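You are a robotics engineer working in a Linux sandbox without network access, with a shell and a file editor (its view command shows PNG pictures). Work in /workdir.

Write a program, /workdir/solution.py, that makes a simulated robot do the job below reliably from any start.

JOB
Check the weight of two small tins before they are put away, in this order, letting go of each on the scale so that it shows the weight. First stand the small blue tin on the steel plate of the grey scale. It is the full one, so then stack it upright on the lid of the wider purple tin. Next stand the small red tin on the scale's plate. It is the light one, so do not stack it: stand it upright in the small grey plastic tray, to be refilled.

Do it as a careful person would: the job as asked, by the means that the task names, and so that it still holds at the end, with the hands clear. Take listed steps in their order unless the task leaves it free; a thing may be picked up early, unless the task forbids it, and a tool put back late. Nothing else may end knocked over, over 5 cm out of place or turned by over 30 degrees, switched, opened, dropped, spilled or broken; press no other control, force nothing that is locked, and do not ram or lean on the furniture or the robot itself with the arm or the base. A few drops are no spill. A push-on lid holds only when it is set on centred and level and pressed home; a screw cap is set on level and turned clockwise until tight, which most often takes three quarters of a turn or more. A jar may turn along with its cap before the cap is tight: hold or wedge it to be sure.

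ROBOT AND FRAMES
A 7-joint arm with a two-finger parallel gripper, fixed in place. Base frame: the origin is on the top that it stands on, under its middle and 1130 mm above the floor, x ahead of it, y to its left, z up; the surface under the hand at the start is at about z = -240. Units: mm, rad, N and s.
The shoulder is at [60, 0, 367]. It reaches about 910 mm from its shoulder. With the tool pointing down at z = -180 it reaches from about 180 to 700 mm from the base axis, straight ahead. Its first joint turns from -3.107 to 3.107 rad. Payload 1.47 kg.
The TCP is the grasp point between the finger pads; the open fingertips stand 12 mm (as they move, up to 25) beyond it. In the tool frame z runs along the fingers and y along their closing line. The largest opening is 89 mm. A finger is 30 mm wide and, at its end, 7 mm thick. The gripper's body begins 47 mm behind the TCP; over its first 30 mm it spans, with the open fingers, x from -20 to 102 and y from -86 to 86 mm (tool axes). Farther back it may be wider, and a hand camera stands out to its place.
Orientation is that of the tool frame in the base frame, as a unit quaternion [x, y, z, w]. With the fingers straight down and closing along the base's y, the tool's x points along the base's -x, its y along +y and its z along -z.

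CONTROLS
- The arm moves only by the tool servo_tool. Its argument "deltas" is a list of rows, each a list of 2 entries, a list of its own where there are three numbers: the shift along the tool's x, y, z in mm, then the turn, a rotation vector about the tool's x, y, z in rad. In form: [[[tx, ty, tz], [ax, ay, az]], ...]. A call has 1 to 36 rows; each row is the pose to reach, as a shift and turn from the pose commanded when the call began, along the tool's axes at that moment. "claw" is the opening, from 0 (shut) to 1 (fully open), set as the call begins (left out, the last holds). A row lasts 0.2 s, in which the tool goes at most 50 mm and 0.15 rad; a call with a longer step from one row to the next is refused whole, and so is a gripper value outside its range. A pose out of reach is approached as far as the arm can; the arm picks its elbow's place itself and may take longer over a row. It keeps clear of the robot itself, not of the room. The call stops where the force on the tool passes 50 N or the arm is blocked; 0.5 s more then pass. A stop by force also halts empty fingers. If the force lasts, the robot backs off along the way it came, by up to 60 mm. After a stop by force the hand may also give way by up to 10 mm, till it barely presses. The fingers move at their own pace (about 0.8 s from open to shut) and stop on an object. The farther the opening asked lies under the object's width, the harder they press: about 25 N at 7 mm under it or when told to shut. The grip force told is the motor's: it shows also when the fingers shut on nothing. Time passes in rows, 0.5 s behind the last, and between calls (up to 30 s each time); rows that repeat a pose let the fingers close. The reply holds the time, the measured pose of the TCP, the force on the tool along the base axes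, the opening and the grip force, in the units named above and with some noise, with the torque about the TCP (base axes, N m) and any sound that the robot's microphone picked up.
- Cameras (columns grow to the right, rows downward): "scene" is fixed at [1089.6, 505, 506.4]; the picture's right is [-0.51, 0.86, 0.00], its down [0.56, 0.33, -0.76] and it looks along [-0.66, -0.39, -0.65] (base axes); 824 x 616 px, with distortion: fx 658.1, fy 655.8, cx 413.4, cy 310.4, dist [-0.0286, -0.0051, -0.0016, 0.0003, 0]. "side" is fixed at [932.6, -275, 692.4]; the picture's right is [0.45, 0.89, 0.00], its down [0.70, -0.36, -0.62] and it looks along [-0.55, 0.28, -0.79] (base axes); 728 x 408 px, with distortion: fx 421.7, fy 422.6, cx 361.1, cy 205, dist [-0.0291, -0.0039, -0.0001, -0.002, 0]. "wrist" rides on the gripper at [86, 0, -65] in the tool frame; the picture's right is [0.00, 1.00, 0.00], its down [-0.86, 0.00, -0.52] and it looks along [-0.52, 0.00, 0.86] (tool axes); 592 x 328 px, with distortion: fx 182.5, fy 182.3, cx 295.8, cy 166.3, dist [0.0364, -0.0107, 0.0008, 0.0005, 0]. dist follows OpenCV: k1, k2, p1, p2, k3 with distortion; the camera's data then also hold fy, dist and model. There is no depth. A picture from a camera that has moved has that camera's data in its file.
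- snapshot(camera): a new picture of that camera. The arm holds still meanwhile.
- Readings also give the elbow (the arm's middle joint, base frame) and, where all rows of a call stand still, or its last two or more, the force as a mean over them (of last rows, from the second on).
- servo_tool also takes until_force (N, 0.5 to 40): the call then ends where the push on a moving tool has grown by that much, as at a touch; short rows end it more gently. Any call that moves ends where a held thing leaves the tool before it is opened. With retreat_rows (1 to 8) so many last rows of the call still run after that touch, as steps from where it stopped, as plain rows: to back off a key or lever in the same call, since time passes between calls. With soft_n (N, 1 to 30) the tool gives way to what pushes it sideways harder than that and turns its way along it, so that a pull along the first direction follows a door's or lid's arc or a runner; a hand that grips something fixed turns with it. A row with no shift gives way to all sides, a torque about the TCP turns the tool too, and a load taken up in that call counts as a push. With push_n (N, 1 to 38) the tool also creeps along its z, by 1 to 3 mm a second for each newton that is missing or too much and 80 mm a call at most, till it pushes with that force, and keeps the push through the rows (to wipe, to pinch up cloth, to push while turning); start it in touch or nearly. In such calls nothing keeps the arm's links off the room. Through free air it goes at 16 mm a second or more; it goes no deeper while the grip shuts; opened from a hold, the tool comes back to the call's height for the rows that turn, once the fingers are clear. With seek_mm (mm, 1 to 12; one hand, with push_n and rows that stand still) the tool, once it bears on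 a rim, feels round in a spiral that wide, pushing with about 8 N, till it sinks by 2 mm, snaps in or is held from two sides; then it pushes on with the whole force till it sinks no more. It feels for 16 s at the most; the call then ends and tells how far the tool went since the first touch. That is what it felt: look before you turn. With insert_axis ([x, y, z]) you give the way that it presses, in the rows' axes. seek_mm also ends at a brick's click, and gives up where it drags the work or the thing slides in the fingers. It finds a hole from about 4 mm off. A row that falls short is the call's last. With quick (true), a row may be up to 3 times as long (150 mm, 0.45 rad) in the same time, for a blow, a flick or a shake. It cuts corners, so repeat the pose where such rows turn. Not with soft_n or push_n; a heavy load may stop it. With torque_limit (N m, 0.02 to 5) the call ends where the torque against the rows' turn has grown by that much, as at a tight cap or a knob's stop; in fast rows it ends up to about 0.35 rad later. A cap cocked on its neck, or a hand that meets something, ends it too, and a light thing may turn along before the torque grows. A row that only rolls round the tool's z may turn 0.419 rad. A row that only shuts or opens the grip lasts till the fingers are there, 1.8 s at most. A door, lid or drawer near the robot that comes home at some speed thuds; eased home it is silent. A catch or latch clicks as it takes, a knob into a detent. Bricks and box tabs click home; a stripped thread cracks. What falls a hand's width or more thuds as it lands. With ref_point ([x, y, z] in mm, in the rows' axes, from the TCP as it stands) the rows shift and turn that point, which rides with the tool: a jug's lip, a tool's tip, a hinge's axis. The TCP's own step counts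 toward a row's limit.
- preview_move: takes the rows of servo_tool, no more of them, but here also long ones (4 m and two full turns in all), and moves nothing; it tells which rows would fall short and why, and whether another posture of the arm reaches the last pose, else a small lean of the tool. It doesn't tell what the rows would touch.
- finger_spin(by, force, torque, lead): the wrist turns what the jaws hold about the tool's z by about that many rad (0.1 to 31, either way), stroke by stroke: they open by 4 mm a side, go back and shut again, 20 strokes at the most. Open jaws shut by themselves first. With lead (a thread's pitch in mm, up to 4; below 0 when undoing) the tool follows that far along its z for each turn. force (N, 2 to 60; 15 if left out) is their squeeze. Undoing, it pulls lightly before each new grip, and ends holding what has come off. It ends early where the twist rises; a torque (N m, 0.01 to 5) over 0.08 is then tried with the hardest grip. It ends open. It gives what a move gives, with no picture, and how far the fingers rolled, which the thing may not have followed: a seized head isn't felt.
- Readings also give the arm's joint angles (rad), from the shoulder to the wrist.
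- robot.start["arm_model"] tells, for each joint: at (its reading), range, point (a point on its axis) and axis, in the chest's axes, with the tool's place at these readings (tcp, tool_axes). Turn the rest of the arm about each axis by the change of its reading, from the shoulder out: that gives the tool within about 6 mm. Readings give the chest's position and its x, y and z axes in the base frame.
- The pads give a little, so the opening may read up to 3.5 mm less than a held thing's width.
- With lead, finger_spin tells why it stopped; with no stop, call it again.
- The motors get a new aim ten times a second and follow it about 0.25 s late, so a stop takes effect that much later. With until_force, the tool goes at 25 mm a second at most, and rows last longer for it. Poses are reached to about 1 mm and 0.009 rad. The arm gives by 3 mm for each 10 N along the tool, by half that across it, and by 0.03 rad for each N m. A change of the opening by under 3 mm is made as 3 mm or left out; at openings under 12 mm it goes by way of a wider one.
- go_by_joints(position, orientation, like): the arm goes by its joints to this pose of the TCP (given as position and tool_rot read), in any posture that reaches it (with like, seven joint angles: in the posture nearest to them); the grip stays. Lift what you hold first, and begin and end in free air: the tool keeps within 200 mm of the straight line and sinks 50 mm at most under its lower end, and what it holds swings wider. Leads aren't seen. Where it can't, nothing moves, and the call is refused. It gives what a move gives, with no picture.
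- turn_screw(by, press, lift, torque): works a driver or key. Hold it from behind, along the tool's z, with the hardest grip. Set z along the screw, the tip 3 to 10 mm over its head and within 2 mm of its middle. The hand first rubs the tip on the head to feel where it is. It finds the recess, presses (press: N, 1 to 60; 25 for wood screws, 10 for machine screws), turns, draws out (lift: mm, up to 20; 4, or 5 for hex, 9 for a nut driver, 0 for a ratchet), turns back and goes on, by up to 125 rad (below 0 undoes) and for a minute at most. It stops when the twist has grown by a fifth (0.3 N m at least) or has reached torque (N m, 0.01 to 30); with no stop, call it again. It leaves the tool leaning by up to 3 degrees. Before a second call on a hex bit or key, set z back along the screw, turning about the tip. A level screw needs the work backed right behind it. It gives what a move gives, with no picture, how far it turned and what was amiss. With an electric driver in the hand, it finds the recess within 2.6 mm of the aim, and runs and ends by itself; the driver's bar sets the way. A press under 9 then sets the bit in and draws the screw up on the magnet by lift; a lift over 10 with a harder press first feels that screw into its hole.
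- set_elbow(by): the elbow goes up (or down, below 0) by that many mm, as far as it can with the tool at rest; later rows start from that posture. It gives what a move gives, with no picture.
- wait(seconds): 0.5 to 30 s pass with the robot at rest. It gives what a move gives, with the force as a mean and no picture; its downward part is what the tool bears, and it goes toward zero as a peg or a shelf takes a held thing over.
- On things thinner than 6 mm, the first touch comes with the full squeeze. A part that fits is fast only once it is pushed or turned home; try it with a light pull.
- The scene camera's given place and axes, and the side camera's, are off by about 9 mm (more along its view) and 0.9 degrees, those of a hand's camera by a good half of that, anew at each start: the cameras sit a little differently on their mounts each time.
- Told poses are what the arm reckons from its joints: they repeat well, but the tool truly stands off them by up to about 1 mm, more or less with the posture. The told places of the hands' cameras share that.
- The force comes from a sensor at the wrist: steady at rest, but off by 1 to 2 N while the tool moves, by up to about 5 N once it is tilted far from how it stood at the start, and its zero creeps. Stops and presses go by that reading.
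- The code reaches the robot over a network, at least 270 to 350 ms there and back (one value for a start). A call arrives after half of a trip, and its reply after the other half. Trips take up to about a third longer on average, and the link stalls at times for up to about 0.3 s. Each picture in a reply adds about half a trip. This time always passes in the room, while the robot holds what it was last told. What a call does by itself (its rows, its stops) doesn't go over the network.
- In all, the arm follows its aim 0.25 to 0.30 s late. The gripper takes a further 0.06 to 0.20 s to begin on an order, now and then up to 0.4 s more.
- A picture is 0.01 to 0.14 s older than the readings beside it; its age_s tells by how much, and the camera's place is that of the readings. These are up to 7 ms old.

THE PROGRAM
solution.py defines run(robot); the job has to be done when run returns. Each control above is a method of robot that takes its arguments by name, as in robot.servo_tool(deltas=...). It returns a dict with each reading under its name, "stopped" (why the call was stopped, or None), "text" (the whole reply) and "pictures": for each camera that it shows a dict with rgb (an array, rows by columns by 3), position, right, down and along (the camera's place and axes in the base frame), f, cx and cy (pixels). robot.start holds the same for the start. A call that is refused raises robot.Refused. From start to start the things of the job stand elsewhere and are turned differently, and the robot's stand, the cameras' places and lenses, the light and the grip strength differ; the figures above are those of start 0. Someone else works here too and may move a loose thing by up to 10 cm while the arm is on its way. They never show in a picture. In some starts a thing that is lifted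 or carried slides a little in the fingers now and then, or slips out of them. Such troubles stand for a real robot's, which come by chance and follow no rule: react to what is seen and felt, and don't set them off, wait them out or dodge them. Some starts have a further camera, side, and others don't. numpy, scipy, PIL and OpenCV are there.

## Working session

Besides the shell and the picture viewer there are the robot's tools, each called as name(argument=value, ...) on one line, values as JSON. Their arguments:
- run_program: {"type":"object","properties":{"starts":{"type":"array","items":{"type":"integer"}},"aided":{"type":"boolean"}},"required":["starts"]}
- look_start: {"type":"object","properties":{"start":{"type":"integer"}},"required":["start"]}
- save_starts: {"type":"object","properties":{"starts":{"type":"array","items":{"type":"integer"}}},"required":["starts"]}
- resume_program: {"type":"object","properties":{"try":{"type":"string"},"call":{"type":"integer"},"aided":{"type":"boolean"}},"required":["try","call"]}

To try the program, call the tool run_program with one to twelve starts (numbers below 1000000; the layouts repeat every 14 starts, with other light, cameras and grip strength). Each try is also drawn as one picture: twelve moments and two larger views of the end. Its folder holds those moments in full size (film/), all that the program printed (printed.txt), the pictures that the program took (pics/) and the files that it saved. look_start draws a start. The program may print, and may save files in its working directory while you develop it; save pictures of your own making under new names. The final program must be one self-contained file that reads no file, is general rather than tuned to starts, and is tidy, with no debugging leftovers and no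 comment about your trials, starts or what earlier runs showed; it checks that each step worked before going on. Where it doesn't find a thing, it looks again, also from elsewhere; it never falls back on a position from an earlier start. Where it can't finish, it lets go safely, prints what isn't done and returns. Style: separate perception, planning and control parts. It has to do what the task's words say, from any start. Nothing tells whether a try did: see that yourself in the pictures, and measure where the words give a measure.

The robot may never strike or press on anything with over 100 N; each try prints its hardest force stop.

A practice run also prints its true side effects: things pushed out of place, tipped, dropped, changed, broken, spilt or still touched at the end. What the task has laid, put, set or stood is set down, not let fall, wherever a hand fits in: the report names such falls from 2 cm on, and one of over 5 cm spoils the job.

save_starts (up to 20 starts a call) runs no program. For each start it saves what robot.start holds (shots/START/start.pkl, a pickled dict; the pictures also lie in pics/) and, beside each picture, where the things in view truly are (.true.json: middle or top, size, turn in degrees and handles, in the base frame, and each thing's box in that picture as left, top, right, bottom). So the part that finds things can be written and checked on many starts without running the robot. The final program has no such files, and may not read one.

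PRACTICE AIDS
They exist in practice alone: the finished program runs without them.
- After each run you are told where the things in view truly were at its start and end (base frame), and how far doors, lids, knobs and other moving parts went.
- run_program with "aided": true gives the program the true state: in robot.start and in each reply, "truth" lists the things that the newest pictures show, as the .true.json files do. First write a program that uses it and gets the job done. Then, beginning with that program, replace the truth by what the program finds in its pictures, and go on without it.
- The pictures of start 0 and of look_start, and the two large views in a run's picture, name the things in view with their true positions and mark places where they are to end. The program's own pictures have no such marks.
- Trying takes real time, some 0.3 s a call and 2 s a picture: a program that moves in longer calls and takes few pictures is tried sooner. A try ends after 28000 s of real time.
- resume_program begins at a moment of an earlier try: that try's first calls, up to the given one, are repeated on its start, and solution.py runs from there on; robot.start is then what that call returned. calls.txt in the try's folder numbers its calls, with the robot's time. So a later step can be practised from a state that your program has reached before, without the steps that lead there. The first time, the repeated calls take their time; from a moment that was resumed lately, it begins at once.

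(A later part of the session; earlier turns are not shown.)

View /workdir/pics/hm.png

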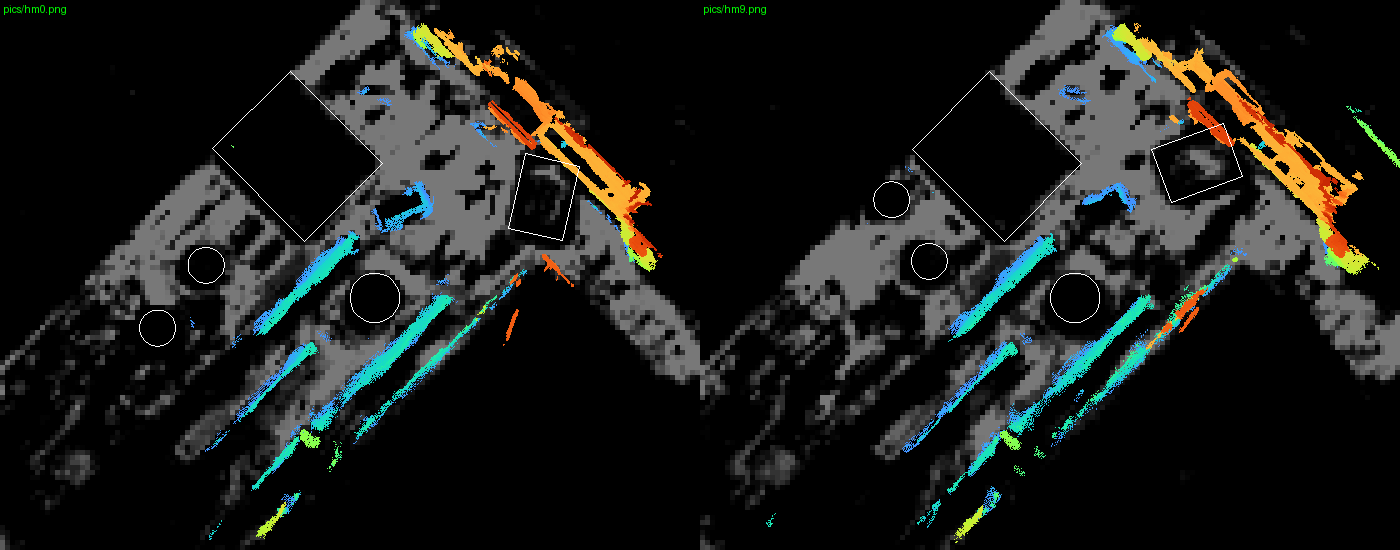

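```bash
cd /workdir && ls -la . src dev && cat build.sh show.sh && cat src/a_head.py src/b_view.py
```

```text
.:
total 116
drwxr-xr-x  9 agent agent  4096 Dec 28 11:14 .
drwxr-xr-x 22 root  root   4096 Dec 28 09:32 ..
-rwxr-xr-x  1 agent agent   230 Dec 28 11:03 build.sh
drwxr-xr-x  2 agent agent  4096 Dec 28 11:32 dev
drwxr-xr-x  2 agent agent  4096 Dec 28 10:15 exp
-rw-r--r--  1 agent agent  1516 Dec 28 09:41 kin.py
-rw-r--r--  1 agent agent   595 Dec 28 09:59 mont.py
drwxr-xr-x  2 agent agent  4096 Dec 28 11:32 pics
drwxr-xr-x 24 agent agent  4096 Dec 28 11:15 runs
drwxr-xr-x 22 agent agent  4096 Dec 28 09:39 shots
-rwxr-xr-x  1 agent agent   303 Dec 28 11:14 show.sh
-rw-r--r--  1 agent agent 58627 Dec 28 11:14 solution.py
drwxr-xr-x  2 agent agent  4096 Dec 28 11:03 src
drwxr-xr-x  3 agent agent  4096 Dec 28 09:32 start0
-rw-r--r--  1 agent agent   661 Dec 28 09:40 summ.py

dev:
total 122012
drwxr-xr-x 2 agent agent     4096 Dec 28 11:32 .
drwxr-xr-x 9 agent agent     4096 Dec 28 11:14 ..
-rw-r--r-- 1 agent agent  1850120 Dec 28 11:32 bare0.npy
-rw-r--r-- 1 agent agent  1951376 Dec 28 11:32 bare9.npy
-rw-r--r-- 1 agent agent      411 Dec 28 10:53 c004_0.pkl
-rw-r--r-- 1 agent agent      411 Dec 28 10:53 c004_11.pkl
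-rw-r--r-- 1 agent agent      411 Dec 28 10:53 c004_2.pkl
-rw-r--r-- 1 agent agent      411 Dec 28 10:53 c004_4.pkl
-rw-r--r-- 1 agent agent      411 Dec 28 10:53 c004_7.pkl
-rw-r--r-- 1 agent agent      411 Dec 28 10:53 c004_8.pkl
-rw-r--r-- 1 agent agent      411 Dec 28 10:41 c005_0.pkl
-rw-r--r-- 1 agent agent      411 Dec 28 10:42 c005_11.pkl
-rw-r--r-- 1 agent agent      411 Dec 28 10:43 c005_6.pkl
-rw-r--r-- 1 agent agent      411 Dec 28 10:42 c005_7.pkl
-rw-r--r-- 1 agent agent      411 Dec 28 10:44 c005_8.pkl
-rw-r--r-- 1 agent agent      411 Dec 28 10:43 c005_9.pkl
-rw-r--r-- 1 agent agent      411 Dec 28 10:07 cal0.pkl
-rw-r--r-- 1 agent agent      411 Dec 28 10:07 cal11.pkl
-rw-r--r-- 1 agent agent      411 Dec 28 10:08 cal2.pkl
-rw-r--r-- 1 agent agent      411 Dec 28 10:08 cal4.pkl
-rw-r--r-- 1 agent agent      411 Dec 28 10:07 cal7.pkl
-rw-r--r-- 1 agent agent      411 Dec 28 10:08 cal8.pkl
-rw-r--r-- 1 agent agent      411 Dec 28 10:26 calb0.pkl
-rw-r--r-- 1 agent agent      411 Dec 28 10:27 calb11.pkl
-rw-r--r-- 1 agent agent      411 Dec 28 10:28 calb6.pkl
-rw-r--r-- 1 agent agent      411 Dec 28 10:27 calb7.pkl
-rw-r--r-- 1 agent agent      411 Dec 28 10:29 calb8.pkl
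-rw-r--r-- 1 agent agent      411 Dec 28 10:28 calb9.pkl
-rw-r--r-- 1 agent agent  9293936 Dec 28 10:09 cloud0.npy
-rw-r--r-- 1 agent agent 10016792 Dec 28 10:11 cloud11.npy
-rw-r--r-- 1 agent agent 10143656 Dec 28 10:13 cloud2.npy
-rw-r--r-- 1 agent agent 10738832 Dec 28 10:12 cloud4.npy
-rw-r--r-- 1 agent agent  9313280 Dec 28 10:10 cloud7.npy
-rw-r--r-- 1 agent agent  8376728 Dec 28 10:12 cloud8.npy
-rw-r--r-- 1 agent agent  8584928 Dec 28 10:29 cloudb0.npy
-rw-r--r-- 1 agent agent  8931628 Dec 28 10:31 cloudb11.npy
-rw-r--r-- 1 agent agent  9177088 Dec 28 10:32 cloudb6.npy
-rw-r--r-- 1 agent agent  8441248 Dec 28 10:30 cloudb7.npy
-rw-r--r-- 1 agent agent  8340928 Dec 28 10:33 cloudb8.npy
-rw-r--r-- 1 agent agent  8749728 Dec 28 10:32 cloudb9.npy
-rw-r--r-- 1 agent agent     4276 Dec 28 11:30 common.py
-rw-r--r-- 1 agent agent     3710 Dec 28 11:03 logger.py
-rw-r--r-- 1 agent agent     6400 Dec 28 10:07 p1.py
-rw-r--r-- 1 agent agent     3591 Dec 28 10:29 p2.py
-rw-r--r-- 1 agent agent  1624952 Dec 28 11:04 pts005_0.npy
-rw-r--r-- 1 agent agent  1673240 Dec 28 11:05 pts005_11.npy
-rw-r--r-- 1 agent agent  2013764 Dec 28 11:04 pts005_6.npy
-rw-r--r-- 1 agent agent  1624916 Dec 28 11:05 pts005_7.npy
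-rw-r--r-- 1 agent agent  1857524 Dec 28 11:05 pts005_8.npy
-rw-r--r-- 1 agent agent  1979696 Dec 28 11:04 pts005_9.npy
-rw-r--r-- 1 agent agent     1819 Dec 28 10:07 t1.py
-rw-r--r-- 1 agent agent      887 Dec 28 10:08 t2.py
-rw-r--r-- 1 agent agent     1491 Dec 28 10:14 t3.py
-rw-r--r-- 1 agent agent      871 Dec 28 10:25 t4.py
-rw-r--r-- 1 agent agent      371 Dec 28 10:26 t5.py
-rw-r--r-- 1 agent agent      345 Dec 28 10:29 t6.py
-rw-r--r-- 1 agent agent      700 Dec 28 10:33 t7.py
-rw-r--r-- 1 agent agent     2886 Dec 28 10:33 t8.py
-rw-r--r-- 1 agent agent      287 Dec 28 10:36 u1.py
-rw-r--r-- 1 agent agent      332 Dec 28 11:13 u10.py
-rw-r--r-- 1 agent agent      911 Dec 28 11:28 u11.py
-rw-r--r-- 1 agent agent      859 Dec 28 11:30 u12.py
-rw-r--r-- 1 agent agent      705 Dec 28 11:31 u13.py
-rw-r--r-- 1 agent agent      655 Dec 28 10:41 u2.py
-rw-r--r-- 1 agent agent      458 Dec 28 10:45 u3.py
-rw-r--r-- 1 agent agent      248 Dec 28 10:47 u4.py
-rw-r--r-- 1 agent agent      655 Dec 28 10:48 u5.py
-rw-r--r-- 1 agent agent      936 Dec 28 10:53 u6.py
-rw-r--r-- 1 agent agent      581 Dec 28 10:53 u7.py
-rw-r--r-- 1 agent agent     1557 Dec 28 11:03 u8.py
-rw-r--r-- 1 agent agent      235 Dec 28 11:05 u9.py

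src:
total 80
drwxr-xr-x 2 agent agent  4096 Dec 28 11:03 .
drwxr-xr-x 9 agent agent  4096 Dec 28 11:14 ..
-rw-r--r-- 1 agent agent  3510 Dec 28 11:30 a_head.py
-rw-r--r-- 1 agent agent 13234 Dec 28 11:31 b_view.py
-rw-r--r-- 1 agent agent 12418 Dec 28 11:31 c_things.py
-rw-r--r-- 1 agent agent  3016 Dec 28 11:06 d_room.py
-rw-r--r-- 1 agent agent  5617 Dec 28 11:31 e_eyes.py
-rw-r--r-- 1 agent agent 10185 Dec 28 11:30 f_plan.py
-rw-r--r-- 1 agent agent  3658 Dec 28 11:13 g_arm.py
-rw-r--r-- 1 agent agent  7849 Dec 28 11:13 h_job.py
#!/bin/bash
cd /workdir
if [ "$1" = dev ]; then cat src/[a-z]_*.py dev/logger.py > solution.py; else cat src/[a-z]_*.py > solution.py; fi
python3 -c "import ast;ast.parse(open('/workdir/solution.py').read())" && wc -l solution.py
#!/bin/bash
# show.sh folder [from-line] : compact log
grep -v "^ *$" /workdir/runs/$1/printed.txt | sed -e 's/ q=\[[^]]*\]//' -e 's/servo rows=/s/' -e 's/, /,/g' -e 's/  */ /g' -e 's/\.0\b//g' -e 's/; the commanded.*//' -e 's/the force on the tool changed by as much as was asked/TOUCH/' | cut -c1-170
"""Weigh two tins, stack the blue one on the purple tin and stand the red one in the tray.

Perception  trues the cameras on the grain of the bench, finds the things by their known
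            shapes and colours, and maps the obstacles by stereo from the hand camera.
Planning    chooses grips and paths that the arm reaches and that keep clear of that map.
Control     moves, grips and sets down by touch, and checks each step by looking.

Lengths are in mm and angles in rad, in the base frame unless a name says otherwise.
"""
import copy
import itertools
from dataclasses import dataclass, replace

import cv2
import numpy as np
from scipy import ndimage
from scipy.optimize import least_squares
from scipy.spatial.transform import Rotation

UP = np.array([0.0, 0.0, 1.0])
NOMINAL_BENCH = -240.0
FULL_OPENING = 89.0


class Trouble(Exception):
    """A step did not work out; the text says what was seen or felt."""


# ======================================================================================
# Geometry
# ======================================================================================

def unit(vector):
    return vector / np.maximum(np.linalg.norm(vector, axis=-1, keepdims=True), 1e-9)


def ramp(value, low, high):
    return np.clip((value - low) / (high - low), 0, 1)


def wrap(angle):
    return (angle + np.pi) % (2 * np.pi) - np.pi


def level(angle):
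    """Horizontal unit vectors with these headings."""
    return np.stack([np.cos(angle), np.sin(angle), np.zeros(np.shape(angle))], -1)


def turned(vectors):
    """Rotation matrices of rotation vectors."""
    return Rotation.from_rotvec(vectors).as_matrix()


def spun(angles):
    """Rotation matrices about the vertical."""
    return turned(np.multiply.outer(angles, UP))


def flat_distance(a, b):
    return np.linalg.norm((np.asarray(a) - b)[..., :2], axis=-1)


@dataclass
class Frame:
    """An origin, and three axes as columns."""
    centre: np.ndarray
    axes: np.ndarray

    def local(self, points):
        return (points - self.centre) @ self.axes

    def world(self, points):
        return self.centre + points @ self.axes.T

    def within(self, outer):
        """The same, told in another frame."""
        return replace(self, centre=outer.local(self.centre), axes=outer.axes.T @ self.axes)

    def carried_by(self, outer):
        """The opposite of `within`."""
        return replace(self, centre=outer.world(self.centre), axes=outer.axes @ self.axes)


def tool_frame(reading):
    return Frame(np.array(reading["position"], float), Rotation.from_quat(reading["tool_rot"]).as_matrix())


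def box_corners(low, high):
    return np.array(list(itertools.product(*zip(low, high))), float)


def plane_grid(low, high, step, z):
    x, y = np.meshgrid(np.arange(low[0], high[0], step), np.arange(low[1], high[1], step))
    return np.stack([x, y, np.full_like(x, z)], -1).astype(np.float32)


def ring(count):
    return level(np.arange(count) * 2 * np.pi / count)


def rectangle(length, width, per_side, corner):
    """Points on the straight parts of a level rectangle's outline, and their outward directions."""
    half = np.array([length, width, 0]) / 2
    points, outward = [], []
    for out in ring(4):
        along = np.cross(UP, out)
        run = np.linspace(-1, 1, per_side)[:, None] * (np.abs(along) @ half - corner)
        points.append(out * half + run * along)
        outward.append(np.tile(out, (per_side, 1)))
    return np.concatenate(points), np.concatenate(outward)


# ======================================================================================
# Perception: pictures
# ======================================================================================

PAINT_HUES = {"red": -0.08, "purple": 0.75, "blue": 2.15, "orange": -1.1}


class View:
    """One picture with its camera.

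    `mount` is that camera's shared, correctable mounting error. In a picture of the hand
    camera, `hand` is the tool's frame at that moment.
    """

    def __init__(self, camera, picture, mount):
        self.camera = camera
        self.mount = mount
        self.rgb = np.asarray(picture["rgb"], np.uint8)
        self.matrix = np.array([[picture["f"], 0, picture["cx"]],
                                [0, picture.get("fy", picture["f"]), picture["cy"]], [0, 0, 1]], float)
        self.dist = np.array(picture.get("dist", np.zeros(5)), float)
        axes = Rotation.from_matrix([picture[k] for k in ("right", "down", "along")]).as_matrix().T
        self.told = Frame(np.array(picture["position"], float), axes)
        self.valid = np.ones(self.rgb.shape[:2], np.uint8)
        self.hand = None
        self._cues = {}

    def placed(self, mount=None):
        """The camera's place, and its axes as rows."""
        mount = self.mount if mount is None else mount
        return self.told.world(mount[:3]), turned(mount[3:]) @ self.told.axes.T

    def project(self, points):
        origin, axes = (a.astype(np.float32) for a in self.placed())
        local = (np.asarray(points, np.float32) - origin) @ axes.T
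        depth = np.maximum(local[..., 2], 1e-3)
        x, y = np.clip(local[..., 0] / depth, -2.2, 2.2), np.clip(local[..., 1] / depth, -2.2, 2.2)
        k1, k2, p1, p2, k3 = self.dist.tolist()
        (fx, _, cx), (_, fy, cy), _ = self.matrix.tolist()
        r2 = np.minimum(x * x + y * y, 4.0)
        gain = 1 + r2 * (k1 + r2 * (k2 + r2 * k3)) + 2 * (p1 * y + p2 * x)
        return np.stack([(x * gain + p2 * r2) * fx + cx, (y * gain + p1 * r2) * fy + cy], -1)

    def local_rays(self, pixels):
        flat = cv2.undistortPoints(np.asarray(pixels, float).reshape(-1, 1, 2), self.matrix, self.dist)
        return np.c_[flat[:, 0], np.ones(len(flat))]

    def sample(self, image, points):
        """Values of an image at a 2-D array of points, and which of those points are in view."""
        pixels = self.project(points)
        return (cv2.remap(image, pixels, None, cv2.INTER_LINEAR),
                cv2.remap(self.valid, pixels, None, cv2.INTER_NEAREST))

    def hide(self, points, grow):
        """Leave out the part of the picture that a convex body covers."""
        hull = cv2.convexHull(self.project(points)).astype(np.int32)
        cv2.fillConvexPoly(self.valid, hull, 0)
        cv2.polylines(self.valid, [hull], True, 0, 2 * grow)

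    def cue(self, name):
        """Log colours ("log"), their least ("pale"), its "edges", or the fit to a paint, "grey" or "other"."""
        if name not in self._cues:
            self._cues[name] = self._make_cue(name).astype(np.float32)
        return self._cues[name]

    def _make_cue(self, name):
        if name == "log":
            return np.log(cv2.GaussianBlur(self.rgb.astype(np.float32), (0, 0), 0.6) + 10)
        if name == "other":
            return 1 - self.cue("grey")
        if name == "edges":
            slope = np.hypot(*np.gradient(self.cue("pale")))
            return cv2.GaussianBlur(slope / (slope + 0.08), (0, 0), 1.2)
        log = self.cue("log")
        if name == "pale":
            return log.min(-1)
        chroma = (log[..., 0] - log[..., 1]) + 1j * (log[..., 2] - log[..., 1])
        if name == "grey":
            return ramp(np.abs(chroma - (0.06 - 0.09j)), 0.36, 0.18)
        towards = (chroma - (0.04 - 0.06j)) * np.exp(-1j * PAINT_HUES[name])
        strength = towards.real - 1.8 * np.abs(towards.imag)
        return ramp(strength, 0.5, 0.9) if name == "orange" else ramp(strength, 0.0, 0.22)


# ======================================================================================
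# Perception: truing the cameras
# ======================================================================================

def grain(view, grid):
    """The fine pattern of the picture laid on the bench, and where it is seen."""
    grey, seen = view.sample(view.cue("log")[..., 1].copy(), grid)
    detail = cv2.GaussianBlur(grey, (0, 0), 0.7) - cv2.GaussianBlur(grey, (0, 0), 4)
    detail /= np.sqrt(cv2.GaussianBlur(detail ** 2, (0, 0), 4)) + 0.01
    return detail, cv2.erode(seen, np.ones((25, 25), np.uint8))


def match_patches(first, second, search, half=11):
    """Rows (x, y, x', y') of patches that two bench patterns have in common."""
    (a, seen_a), (b, seen_b) = first, second
    both = seen_a & seen_b
    edge = half + search
    both[:edge] = both[-edge - 1:] = both[:, :edge] = both[:, -edge - 1:] = 0
    corners = cv2.goodFeaturesToTrack(a, 110, 0.02, 14, mask=both, blockSize=15) if both.any() else None
    found = []
    for x, y in ([] if corners is None else corners[:, 0].astype(int)):
        score = cv2.matchTemplate(b[y - edge:y + edge + 1, x - edge:x + edge + 1],
                                  a[y - half:y + half + 1, x - half:x + half + 1], cv2.TM_CCOEFF_NORMED)
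        _, best, _, (i, j) = cv2.minMaxLoc(score)
        if best > 0.7 and 0 < i < 2 * search and 0 < j < 2 * search:
            near = score[j - 1:j + 2, i - 1:i + 2]
            slope = np.array([near[1, 2] - near[1, 0], near[2, 1] - near[0, 1]]) / 2
            twist = (near[2, 2] + near[0, 0] - near[0, 2] - near[2, 0]) / 4
            bend = np.array([[near[1, 2] + near[1, 0] - 2 * best, twist],
                             [twist, near[2, 1] + near[0, 1] - 2 * best]])
            if np.linalg.eigvalsh(bend)[1] < -0.03:
                dx, dy = np.array([i, j]) - search - np.linalg.solve(bend, slope)
                found.append((x, y, x + dx, y + dy))
    return np.array(found).reshape(-1, 4)


def true_cameras(sweep, others, bench, low, high, step=2.0):
    """Correct the cameras' mounts so that all views agree on the bench; return its height."""
    views = sweep + others
    mounts = {view.camera: view.mount for view in views}
    slot = {camera: slice(6 * k, 6 * k + 6) for k, camera in enumerate(mounts)}
    spread = np.r_[np.tile([6, 6, 8, 0.01, 0.01, 0.01], len(mounts)), 10]
    told = np.r_[np.zeros(6 * len(mounts)), bench]
    pairs = [(a, b) for a, b in itertools.combinations(range(len(views)), 2)
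             if a < len(sweep) and (b >= len(sweep) or b - a <= 3)]

    def gaps(state, matches):
        hits = []
        for view, rays in zip(views, matches[0]):
            origin, axes = view.placed(state[slot[view.camera]])
            rays = rays @ axes
            hits.append(origin[:2] + rays[:, :2] * (state[-1] - origin[2]) / rays[:, 2:])
        hits = np.concatenate(hits)[matches[1]]
        return hits[0::2] - hits[1::2]

    for search, tolerances in ((18, (8, 5, 3, 2, 1.5)), (4, (1.5, 1, 0.7, 0.7))):
        grid = plane_grid(low, high, step, bench)
        patterns = [grain(view, grid) for view in views]
        found = [match_patches(patterns[a], patterns[b], search) for a, b in pairs]
        owner = np.concatenate([np.tile(pair, len(f)) for pair, f in zip(pairs, found)])
        if len(owner) < 200:
            raise Trouble("too little of the bench was seen to true the cameras")
        points = np.c_[low[:2] + np.concatenate(found).reshape(-1, 2) * step, np.full(len(owner), bench)]
        rays = [view.local_rays(view.project(points[owner == k])) if k in owner else np.zeros((0, 3))
                for k, view in enumerate(views)]
        matches = rays, np.argsort(np.argsort(owner, kind="stable"))
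        state = np.r_[np.concatenate(list(mounts.values())), bench]
        for tolerance in tolerances:
            weight = 0.5 / (1 + (np.linalg.norm(gaps(state, matches), axis=1, keepdims=True) / tolerance) ** 2)
            state = least_squares(lambda s: np.r_[(gaps(s, matches) * weight).ravel(), (s - told) / spread],
                                  state, x_scale=spread, max_nfev=3).x
        for camera, mount in mounts.items():
            mount[:] = state[slot[camera]]
        bench = state[-1]
    return bench


# ======================================================================================
# Perception: obstacles by stereo
# ======================================================================================

class DepthMap:
    """The points that one downward view shows, found by sweeping a level plane through its neighbours."""

    WINDOW = (7, 7)
    PLANES = 96

    def __init__(self, view):
        grey = cv2.GaussianBlur(np.sqrt(view.rgb.mean(2, dtype=np.float32) + 4), (0, 0), 0.6)
        self.grey = cv2.undistort(grey, view.matrix, view.dist)
        valid = cv2.undistort(view.valid * 255, view.matrix, view.dist) // 255
        self.valid = cv2.erode(valid, np.ones(self.WINDOW, np.uint8), borderValue=0)
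        self.origin, axes = view.placed()
        self.lens = view.matrix @ axes
        self.points = None

    def sweep(self, others, least_drop=150.0):
        nearness = np.linspace(1 / 2000, 1 / least_drop, self.PLANES)
        scores = np.empty((self.PLANES,) + self.grey.shape, np.float32)
        mean = cv2.blur(self.grey, self.WINDOW)
        spread = cv2.blur(self.grey ** 2, self.WINDOW) - mean ** 2 + 0.004
        for k, near in enumerate(nearness):
            scores[k] = self._agreement(others, near, mean, spread)
        best = scores.argmax(0)

        def plane(shift):
            return np.clip(best + shift, 0, self.PLANES - 1)[None]

        below, peak, above = (np.take_along_axis(scores, plane(shift), 0)[0] for shift in (-1, 0, 1))
        for shift in range(-4, 5):
            np.put_along_axis(scores, plane(shift), 0, 0)
        fine = best + (above - below) / (2 * (2 * peak - above - below) + 1e-6)
        near = np.interp(fine, np.arange(self.PLANES), nearness)
        rows, columns = np.indices(self.grey.shape)
        rays = np.stack([columns, rows, np.ones_like(rows)], -1) @ np.linalg.inv(self.lens).T
        sure = ((peak > 0.62) & (peak > scores.max(0) + 0.08) & (best < self.PLANES - 1)
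                & (self.valid > 0) & (rays[..., 2] < -0.3))
        self.points = np.full(rays.shape, np.nan, np.float32)
        self.points[sure] = self.origin - rays[sure] / (near * rays[..., 2])[sure, None]

    def _agreement(self, others, near, mean, spread):
        """Mean correlation with the other views, were everything 1 / near below the camera."""
        size, unlens = self.grey.shape[::-1], np.linalg.inv(self.lens)
        total, count = np.zeros_like(mean), np.zeros_like(self.valid)
        for other in others:
            warp = other.lens @ (np.eye(3) - np.outer(self.origin - other.origin, near * UP)) @ unlens
            image = cv2.warpPerspective(other.grey, warp, size, flags=cv2.INTER_LINEAR | cv2.WARP_INVERSE_MAP)
            seen = cv2.warpPerspective(other.valid, warp, size, flags=cv2.INTER_NEAREST | cv2.WARP_INVERSE_MAP)
            its_mean = cv2.blur(image, self.WINDOW)
            its_spread = cv2.blur(image * image, self.WINDOW) - its_mean * its_mean + 0.004
            common = cv2.blur(self.grey * image, self.WINDOW) - mean * its_mean
            cv2.accumulate(common / np.sqrt(spread * its_spread), total, seen)
            count += seen
        return cv2.GaussianBlur((total + 0.2) / (count.astype(np.float32) + 0.6), (5, 5), 1.2)

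    def height_behind(self, points):
        """Height of what this view shows in the direction of each point."""
        local = (points - self.origin) @ self.lens.T
        u, v = np.rint(local[:, :2] / np.maximum(local[:, 2:], 1)).astype(int).T
        inside = (u >= 0) & (v >= 0) & (u < self.grey.shape[1]) & (v < self.grey.shape[0]) & (local[:, 2] > 1)
        return np.where(inside, self.points[v * inside, u * inside, 2], np.nan)


def stereo_points(views, bench, low, high):
    """Points on the bench, and points above it on which several views agree."""
    maps = [DepthMap(view) for view in views]
    for this in maps:
        this.sweep(sorted(maps, key=lambda other: np.linalg.norm(other.origin - this.origin))[1:5])
    bare, raised = [], []
    for this in maps:
        points = this.points[((this.points[..., :2] > low[:2]) & (this.points[..., :2] < high[:2])).all(-1)]
        bare.append(points[np.abs(points[:, 2] - bench) < 4])
        points = points[points[:, 2] > bench + 12]
        gaps = np.array([points[:, 2] - other.height_behind(points) for other in maps if other is not this])
        agree, seen_through = (np.abs(gaps) < 8).sum(0), (gaps > 20).sum(0)
        raised.append(points[(agree >= 2) & (agree > seen_through)])
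    return np.concatenate(bare), without_specks(np.concatenate(raised))


def without_specks(points):
    if not len(points):
        return points
    cells = ((points - points.min(0)) // 6).astype(int)
    counts = np.zeros(cells.max(0) + 1, np.int32)
    np.add.at(counts, tuple(cells.T), 1)
    clumps = ndimage.label(counts >= 2, np.ones((3, 3, 3)))[0]
    sizes = np.bincount(clumps.ravel())
    sizes[0] = 0
    return points[sizes[clumps[tuple(cells.T)]] >= 10]
```

```bash
cd /workdir && cat src/c_things.py
```

```text
# ======================================================================================
# Perception: the things of the job
#
# Each shape tells in its own frame how it looks (`patches`), the room that it takes
# (`gap`, `outline`) and where a tin may stand on it (`spots`, `holds`). Its origin is
# `lift` above its foot; a tin stands at `seat` and passes over at `top`. `sure` is the
# least score at which it counts as seen.
# ======================================================================================

@dataclass
class Patch:
    """Points on a shape that should show one cue, and the share of them that does on a true one.

    The cue is a colour, or an edge met when going `across`: any "step" in colour, a "fall"
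    from pale to darker, or a dark "line".
    """
    cue: str
    weight: float
    points: np.ndarray
    normals: np.ndarray
    across: np.ndarray = None
    share: float = 1.0


def upward(cue, weight, points, across=None, share=1.0):
    return Patch(cue, weight, points, np.tile(UP, (len(points), 1)), across, share)


def block_gap(points, half_size, top):
    """Signed distance to a block that is centred on the z axis and reaches down without end."""
    beyond = np.concatenate([np.abs(points[..., :2]) - half_size, points[..., 2:] - top], -1)
    return np.linalg.norm(np.maximum(beyond, 0), axis=-1) + np.minimum(beyond.max(-1), 0)


class Tin:
    """A painted tin with a white label and a ringed steel lid. Its frame is at its middle, z to the lid."""

    headings = (0.0,)

    def __init__(self, colour, radius, height, sure):
        self.name, self.colour, self.radius, self.height, self.sure = f"{colour} tin", colour, radius, height, sure
        self.lift = self.seat = self.top = height / 2
        self.spots = self.seat * UP[None]
        few, many, top = ring(16), ring(40), UP * height / 2

        def side(shares, out=few):
            points = np.concatenate([out * (radius - 1) + UP * (share - 0.5) * height for share in shares])
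            return points, np.tile(out, (len(shares), 1))

        def lid(out, radii, sunk):
            return np.concatenate([out * r + top - UP * sunk for r in radii])

        self.patches = [
            Patch(colour, 1.0, *side((0.19, 0.74))),
            Patch("grey", 0.5, *side((0.36, 0.58))),
            Patch("fall", 0.6, *side((0.3, 0.645)), np.repeat([-UP, UP], len(few), 0)),
            upward(colour, 0.7, lid(ring(8), (0.14 * radius,), 2), share=0.45),
            upward("grey", 0.7, lid(few, (0.6 * radius, 0.9 * radius), 0)),
            upward("step", 1.0, lid(many, (radius,), 0.7), many),
            upward("line", 0.5, lid(many, (radius - 5, radius - 11.7), 1.0), np.tile(many, (2, 1)))]
        self.outline = np.concatenate([many * radius + top, many * radius - top])
        disc = plane_grid((-radius, -radius), (radius, radius), 1.7, height / 2 - 1).reshape(-1, 3)
        disc = disc[flat_distance(disc, 0) < radius]
        wall, outward = side(np.linspace(0, 1, 36), ring(100))
        self.skin = np.r_[wall, disc], np.r_[outward, np.tile(UP, (len(disc), 1))]

    def gap(self, local):
        """Signed distance from points in the shape's frame to its surface."""
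        beyond = np.stack([flat_distance(local, 0) - self.radius - 1, np.abs(local[..., 2]) - self.height / 2], -1)
        return np.linalg.norm(np.maximum(beyond, 0), axis=-1) + np.minimum(beyond.max(-1), 0)

    def depth_along(self, cosine):
        """How far the tin reaches from its middle in a direction with this cosine to its axis."""
        return self.lift * np.abs(cosine) + self.radius * np.sqrt(np.maximum(1 - cosine ** 2, 0))

    def holds(self, local):
        """Whether a tin whose foot is at this point stands properly on the shape."""
        return flat_distance(local, 0) < 9 and abs(local[2] - self.seat) < 7


class Tray:
    """A grey open tray. Its frame is in the middle of its rim, x along its length."""

    name, colour = "tray", "grey"
    headings, sure = np.radians(np.arange(0, 180, 12)), 0.66
    lift, seat, top = 30.0, -26.0, 0.0
    outer, inner = np.array([152.0, 112.0]), np.array([134.0, 94.0])

    def __init__(self):
        self.spots = np.array([[along, 0, self.seat] for along in (0, -8, 8, -15, 15)])
        inside = [rectangle(142, 102, 5, 14)[0], rectangle(110, 70, 3, 14)[0], rectangle(50, 30, 2, 8)[0]]
        inner, outward = rectangle(*self.inner, 12, 14)
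        self.patches = [
            upward("grey", 1.0, np.concatenate(inside)),
            upward("other", 0.7, rectangle(174, 134, 6, 20)[0]),
            upward("fall", 1.2, *rectangle(*self.outer, 12, 20)),
            upward("fall", 0.8, inner, -outward)]
        self.outline = box_corners((*-self.outer / 2, -self.lift), (*self.outer / 2, 0))

    def gap(self, local):
        hollow = np.minimum((self.inner / 2 - 3 - np.abs(local[..., :2])).min(-1), local[..., 2] - self.seat)
        return np.maximum(block_gap(local, self.outer / 2, 0), hollow)

    def holds(self, local):
        return abs(local[0]) < 33 and abs(local[1]) < 13 and abs(local[2] - self.seat) < 8


class Scale:
    """A grey scale. Its frame is in the middle of its plate, with the console and button towards -y."""

    name, colour = "scale", "grey"
    headings, sure = np.radians(np.arange(0, 360, 10)), 0.77
    lift, seat, top, plate = 46.0, 0.0, 0.0, 205.0
    button = np.array([75.0, -130.0, 14.0])

    def __init__(self):
        self.spots = np.concatenate([np.zeros((1, 3)), ring(8) * 18, ring(8) * 34])
        console = np.array([[x, -128, 2] for x in (-95, -55, -15, 25, 100)])
        around = rectangle(264, 264, 6, 30)[0]
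        self.patches = [
            upward("grey", 1.0, np.concatenate([rectangle(186, 186, 5, 10)[0], rectangle(90, 90, 2, 20)[0], console])),
            upward("other", 0.7, around[around[:, 1] > -120]),
            upward("orange", 0.4, self.button + ring(4) * 4),
            upward("step", 1.5, *rectangle(self.plate, self.plate, 16, 6))]
        self.outline = box_corners((-110, -150, -self.lift), (110, 110, 0))

    def gap(self, local):
        return np.minimum(block_gap(local - [0, -20, 0], [110, 130], 1), block_gap(local - self.button, [18, 18], 6))

    def holds(self, local):
        return np.abs(local[:2]).max() < 58 and abs(local[2]) < 8


class Bench:
    """The bare parts of the bench, where a tin may be put down in between."""

    name, seat, top = "bench", 0.0, 0.0

    def __init__(self, spots):
        self.spots = spots


BLUE, RED, PURPLE = Tin("blue", 36.0, 60.0, 0.52), Tin("red", 36.0, 50.0, 0.56), Tin("purple", 49.5, 50.0, 0.42)
TRAY, SCALE = Tray(), Scale()
SHAPES, CARRIED = (SCALE, TRAY, PURPLE, BLUE, RED), (BLUE, RED)
UPRIGHT = np.radians(9)


@dataclass
class Thing(Frame):
    """A shape at a place, and how well the pictures bear that out."""
    shape: object
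    score: float = 0.0

    def gap(self, points):
        return self.shape.gap(self.local(points))

    @property
    def tilt(self):
        return np.arccos(np.clip(self.axes[2, 2], -1, 1))


def by_score(thing):
    return thing.score


def best_of(things):
    return max((thing for thing in things if thing), key=by_score, default=None)


def patch_values(patch, points, across, view):
    """How well the picture shows a patch's cue at these points, and which of them it sees."""
    if patch.across is None:
        return view.sample(view.cue(patch.cue), points)
    image = view.cue("log" if patch.cue == "step" else "pale")
    (before, seen), (after, also_seen) = view.sample(image, points - across), view.sample(image, points + across)
    if patch.cue == "step":
        change = np.abs(after - before).max(-1)
    elif patch.cue == "fall":
        change = np.maximum(before - after, 0)
    else:
        change = np.maximum(before + after - 2 * view.sample(image, points)[0], 0)
    return change / (change + 0.2), seen & also_seen


def view_scores(shape, centres, axes, view, colours_only=False):
    """How well one view shows the shape at each of these poses, and how much of it, both from 0 to 1."""
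    eye = np.einsum("pij,pi->pj", axes, view.placed()[0] - centres)
    distance = np.linalg.norm(eye, axis=1)[:, None]
    span = np.maximum(1.3, 1.2 * distance / view.matrix[0, 0])[..., None]
    turn = axes.transpose(0, 2, 1)
    log_sum = weights = in_view = facing_sum = 1e-6
    for patch in shape.patches:
        if colours_only and patch.across is not None:
            continue
        across = None if patch.across is None else span * (patch.across @ turn)
        values, seen = patch_values(patch, centres[:, None] + patch.points @ turn, across, view)
        facing = ramp((eye @ patch.normals.T - (patch.points * patch.normals).sum(1)) / distance, 0.15, 0.5)
        count = (facing * seen).sum(1)
        mean = np.minimum((facing * seen * values).sum(1) / (count + 1e-6) / patch.share, 1)
        weight = patch.weight * ramp(count, 0, 4)
        log_sum += weight * np.log(0.03 + mean) + 0.3 * (patch.weight - weight) * np.log(0.5)
        weights += weight + 0.3 * (patch.weight - weight)
        in_view += count
        facing_sum += facing.sum(1)
    return np.exp(log_sum / weights), ramp(in_view / (facing_sum + 1), 0.1, 0.4)


def scores(shape, centres, axes, views, colours_only=False):
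    """The views' joint score; a view in which the thing is hidden takes little away."""
    each = np.array([np.multiply(*view_scores(shape, centres, axes, view, colours_only)) for view in views])
    weights = 0.5 ** np.arange(len(views))
    return weights @ np.sort(each, 0)[::-1] / weights.sum()


def climb(thing, rate, spread, rounds=9, count=70):
    """Climb to the pose nearby that rates best. `spread` is the first reach of the shifts and turns tried."""
    random = np.random.default_rng(0)
    for k in range(rounds):
        steps = random.normal(size=(count, 6)) * spread * 0.04 ** (k / (rounds - 1))
        steps[0] = 0
        centres, turns = thing.centre + steps[:, :3], turned(steps[:, 3:]) @ thing.axes
        values = rate(centres, turns)
        thing = Thing(centres[values.argmax()], turns[values.argmax()], thing.shape, float(values.max()))
    return thing


def refine(thing, views, spread, **effort):
    return climb(thing, lambda centres, axes: scores(thing.shape, centres, axes, views), spread, **effort)


def search(shape, views, centres, turns, spread, keep=5):
    """The best pose of a shape, starting from every pairing of these places and turns."""
    if len(centres) > 200:
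        blur = np.ones((25, 25) if shape.colour in PAINT_HUES else (1, 1))
        rows = np.resize(centres, (len(centres) // 200 + 1, 200, 3))
        shown = [np.multiply(*view.sample(cv2.dilate(view.cue(shape.colour), blur), rows)) for view in views]
        centres = centres[np.max(shown, 0).ravel()[:len(centres)] > 0.5]
    if not len(centres):
        return None
    batches = np.array_split(centres, len(centres) // 3000 + 1)
    values = np.block([[scores(shape, batch, np.tile(turn, (len(batch), 1, 1)), views, True) for batch in batches]
                       for turn in turns])
    found = []
    for _ in range(keep):
        which, where = np.unravel_index(values.argmax(), values.shape)
        found.append(refine(Thing(centres[where], turns[which], shape), views, spread, rounds=6, count=50))
        alike = np.einsum("tij,ij->t", turns, turns[which]) > 2.0
        values[np.ix_(alike, np.linalg.norm(centres - centres[where], axis=1) < 22)] = -1
    return refine(best_of(found), views, np.asarray(spread) / 2)


def find_standing(shape, views, low, high, support):
    """The best pose of a shape that stands upright at a support's height, within a region."""
    is_tin = isinstance(shape, Tin)
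    step = 6.0 if is_tin else 12.0
    centres = plane_grid(low, high, step, support + shape.lift).reshape(-1, 3).astype(float)
    return search(shape, views, centres, spun(np.array(shape.headings)), [step / 2, step / 2, 0, 0, 0, 0 if is_tin else 0.07])


def find_fallen(shape, views, low, high, support):
    """The best pose of a tin that leans, lies or stands on its head at a support's height."""
    turns = turned(np.concatenate([ring(8) * 0.5, ring(12) * 1.0, ring(16) * np.pi / 2, ring(1) * np.pi]))
    centres = plane_grid(low, high, 7.0, support + shape.radius).reshape(-1, 3).astype(float)
    return search(shape, views, centres, turns, [4, 4, 6, 0.15, 0.15, 0.15], keep=10)
```

```bash
cd /workdir && cat src/d_room.py src/e_eyes.py
```

```text
# ======================================================================================
# Perception: the room
# ======================================================================================

class Room:
    """What stands on the bench: the things of the job, and a distance field of all the rest."""

    LOW, HIGH = np.array([-100.0, -760.0, 0.0]), np.array([1000.0, 860.0, 0.0])
    CELL, LAYERS, RANGE = 5.0, 100, 16

    def __init__(self, bench, points, things):
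        self.bench, self.points = bench, points
        self.things, self._field = {}, None
        for thing in things:
            self.note(thing)

    def note(self, thing):
        """Record where a thing is. The stereo points on it are its own, and no fixed obstacle."""
        self.things[thing.shape] = thing
        sunk = self.points * [1, 1, 0] + (thing.centre[2] - thing.shape.lift + 1) * UP
        own = (thing.gap(sunk) < 30) & (self.points[:, 2] < thing.centre[2] + thing.shape.top + 25)
        if own.sum() > 30:
            self.points, self._field = self.points[~own], None

    def gaps(self, points, without=()):
        """Distance from each point to the nearest obstacle, not counting the shapes named."""
        if self._field is None:
            self._field = self._distance_field()
        cells = np.moveaxis(self._cells(points), -1, 0)
        gaps = ndimage.map_coordinates(self._field, cells, order=1, mode="nearest")
        gaps += np.minimum(points[..., 2] - self.bench, 0)
        for shape, thing in self.things.items():
            if shape not in without:
                gaps = np.minimum(gaps, thing.gap(points))
        return gaps

    def _cells(self, points):
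        return (points - self.LOW - self.bench * UP)[..., [2, 0, 1]] / self.CELL

    def _distance_field(self):
        """Everything under a seen point counts as solid."""
        layer, row, column = np.rint(self._cells(self.points)).astype(int).T
        heights = np.zeros(((self.HIGH - self.LOW)[:2] / self.CELL + 1).astype(int), int)
        np.maximum.at(heights, (row, column), layer)
        flat = np.array([cv2.distanceTransform(np.uint8(heights < k), cv2.DIST_L2, 5) for k in range(self.LAYERS)])
        flat = np.minimum(flat, self.RANGE)
        field = flat.copy()
        for rise in range(1, self.RANGE):
            np.minimum(field[rise:], np.sqrt(flat[:-rise] ** 2 + rise ** 2), out=field[rise:])
        return field * self.CELL

    def supports(self, shape):
        """Heights at which a shape may stand."""
        if shape not in (BLUE, RED):
            return [self.bench]
        return [self.bench] + [self.things[other].centre[2] + other.seat for other in (TRAY, SCALE, PURPLE)]

    def carrier(self, tin):
        """The shape on which a tin stands upright, if any."""
        foot = tin.centre - tin.shape.lift * UP
        for shape in (TRAY, SCALE, PURPLE):
            if tin.tilt < UPRIGHT and shape.holds(self.things[shape].local(foot)):
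                return shape
        return None


# ======================================================================================
# Perception: looking
# ======================================================================================

def fingertip(opening):
    """How far the fingertips stand beyond the TCP."""
    return np.interp(opening, [0, 74, FULL_OPENING], [25, 19, 13])


def hide_hand(view, opening):
    """Leave the fingers and the palm out of a picture of the hand camera."""
    half, tip = opening / 2, fingertip(opening)
    parts = [box_corners((-20, -60, -60), (22, 60, -45))]
    for side in (-1, 1):
        parts.append(box_corners((-17, side * half, -50), (17, side * (half + 13), tip)))
        parts.append(box_corners((-17, side * half, -60), (17, side * (half + 44), -22)))
    for part in parts:
        view.hide(view.hand.world(part), 6)


def without_things(view, things):
    """A copy of a view that leaves out what these things cover."""
    view = copy.copy(view)
    view.valid = view.valid.copy()
    for thing in things:
        view.hide(thing.world(thing.shape.outline * 1.05), 3)
    return view


def find_near(thing, views, supports, reach):
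    """A thing as these views show it, at its last known place or standing within reach of it, else None."""
    shape = thing.shape
    same = refine(thing, views, [3, 3, 0, 0, 0, 0.03])
    best = best_of([same] + [find_standing(shape, views, thing.centre - reach, thing.centre + reach, z) for z in supports])
    if best.score > max(shape.sure, same.score + 0.06):
        return best
    return same if same.score > shape.sure else None


def find_anyhow(shape, views, supports, low, high):
    """A thing within a region, else None. A tin that is carried about may also lean or lie there."""
    found = best_of(find_standing(shape, views, low, high, z) for z in supports)
    if shape in CARRIED:
        others = [find_fallen(shape, views, low, high, z) for z in (min(supports), min(supports) + 40)]
        fallen = best_of(refine(thing, views, [3, 3, 5, 0.1, 0.1, 0.1], rounds=14) for thing in [found] + others if thing)
        if fallen and (found is None or fallen.score > found.score + (0.02 if fallen.tilt > UPRIGHT else 0.06)):
            found = fallen
    return found if found and found.score > shape.sure else None


class Hold:
    """A tin in the hand. How it looked when it was gripped tells later how it has slid or pivoted."""

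    def __init__(self, tin, view, width):
        self.tin, self.width = tin.within(view.hand), width
        self.tin.centre[1] = 0
        self.cues = (tin.shape.colour, "edges")
        points, normals = tin.shape.skin
        tin = self.tin.carried_by(view.hand)
        facing = (unit(tin.local(view.placed()[0]) - points) * normals).sum(1) > 0.35
        self.points = points[facing & (view.sample(view.cue("edges"), tin.world(points)[None])[1][0] > 0)]
        self.looks = [view.sample(view.cue(cue), tin.world(self.points)[None])[0] for cue in self.cues]

    def follow(self, view):
        """Update the tin's place in the hand; return whether the picture still shows it there."""
        last, down = self.tin, -view.hand.axes[2]

        def rate(centres, axes):
            change = np.linalg.norm(centres - last.centre, axis=1) + 25 * np.linalg.norm(axes - last.axes, axis=(1, 2))
            return self._likeness(view, centres, axes) - 0.03 * np.sqrt(change / 10)

        centres = last.centre + np.array([drop * down + aside * np.cross(down, [0, 1, 0])
                                          for drop in range(-4, 42, 2) for aside in range(-12, 13, 4)])
        starts = []
        for axes in turned(np.outer(np.linspace(-0.6, 0.6, 11), [0, 1, 0])) @ last.axes:
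            values = rate(centres, np.tile(axes, (len(centres), 1, 1)))
            starts.append(Thing(centres[values.argmax()], axes, last.shape, values.max()))
        best = best_of(climb(start, rate, [2, 0, 2, 0, 0.06, 0]) for start in sorted(starts, key=by_score)[-3:])
        if best.score > 0.38:
            self.tin = best
        return best.score > 0.38

    def _likeness(self, view, centres, axes):
        points = view.hand.world(centres[:, None] + self.points @ axes.swapaxes(1, 2))
        total = 0.0
        for cue, look in zip(self.cues, self.looks):
            values, seen = view.sample(view.cue(cue), points)
            count = seen.sum(1, keepdims=True) + 1.0
            now, then = (seen * (x - (x * seen).sum(1, keepdims=True) / count) for x in (values, look))
            total += (now * then).sum(1) / np.sqrt((now ** 2).sum(1) * (then ** 2).sum(1) + 1)
        return total / len(self.cues) * ramp(seen.mean(1), 0.2, 0.6)


class Eyes:
    """The cameras, and what is known about how each sits on its mount."""

    def __init__(self, robot):
        self.robot, start = robot, robot.start
        self.mounts = {camera: np.zeros(6) for camera in start["pictures"]}
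        self.hand = tool_frame(start).within(View("wrist", start["pictures"]["wrist"], None).told)
        self.first = [self._view(camera, picture, start["opening"]) for camera, picture in start["pictures"].items()]

    def look(self, opening, camera="wrist"):
        return self._view(camera, self.robot.snapshot(camera=camera)["pictures"][camera], opening)

    def overview(self):
        return [self.look(None, camera) for camera in self.mounts if camera != "wrist"]

    def _view(self, camera, picture, opening):
        view = View(camera, picture, self.mounts[camera])
        if camera == "wrist":
            view.hand = self.hand.carried_by(view.told)
            hide_hand(view, opening)
        return view
```

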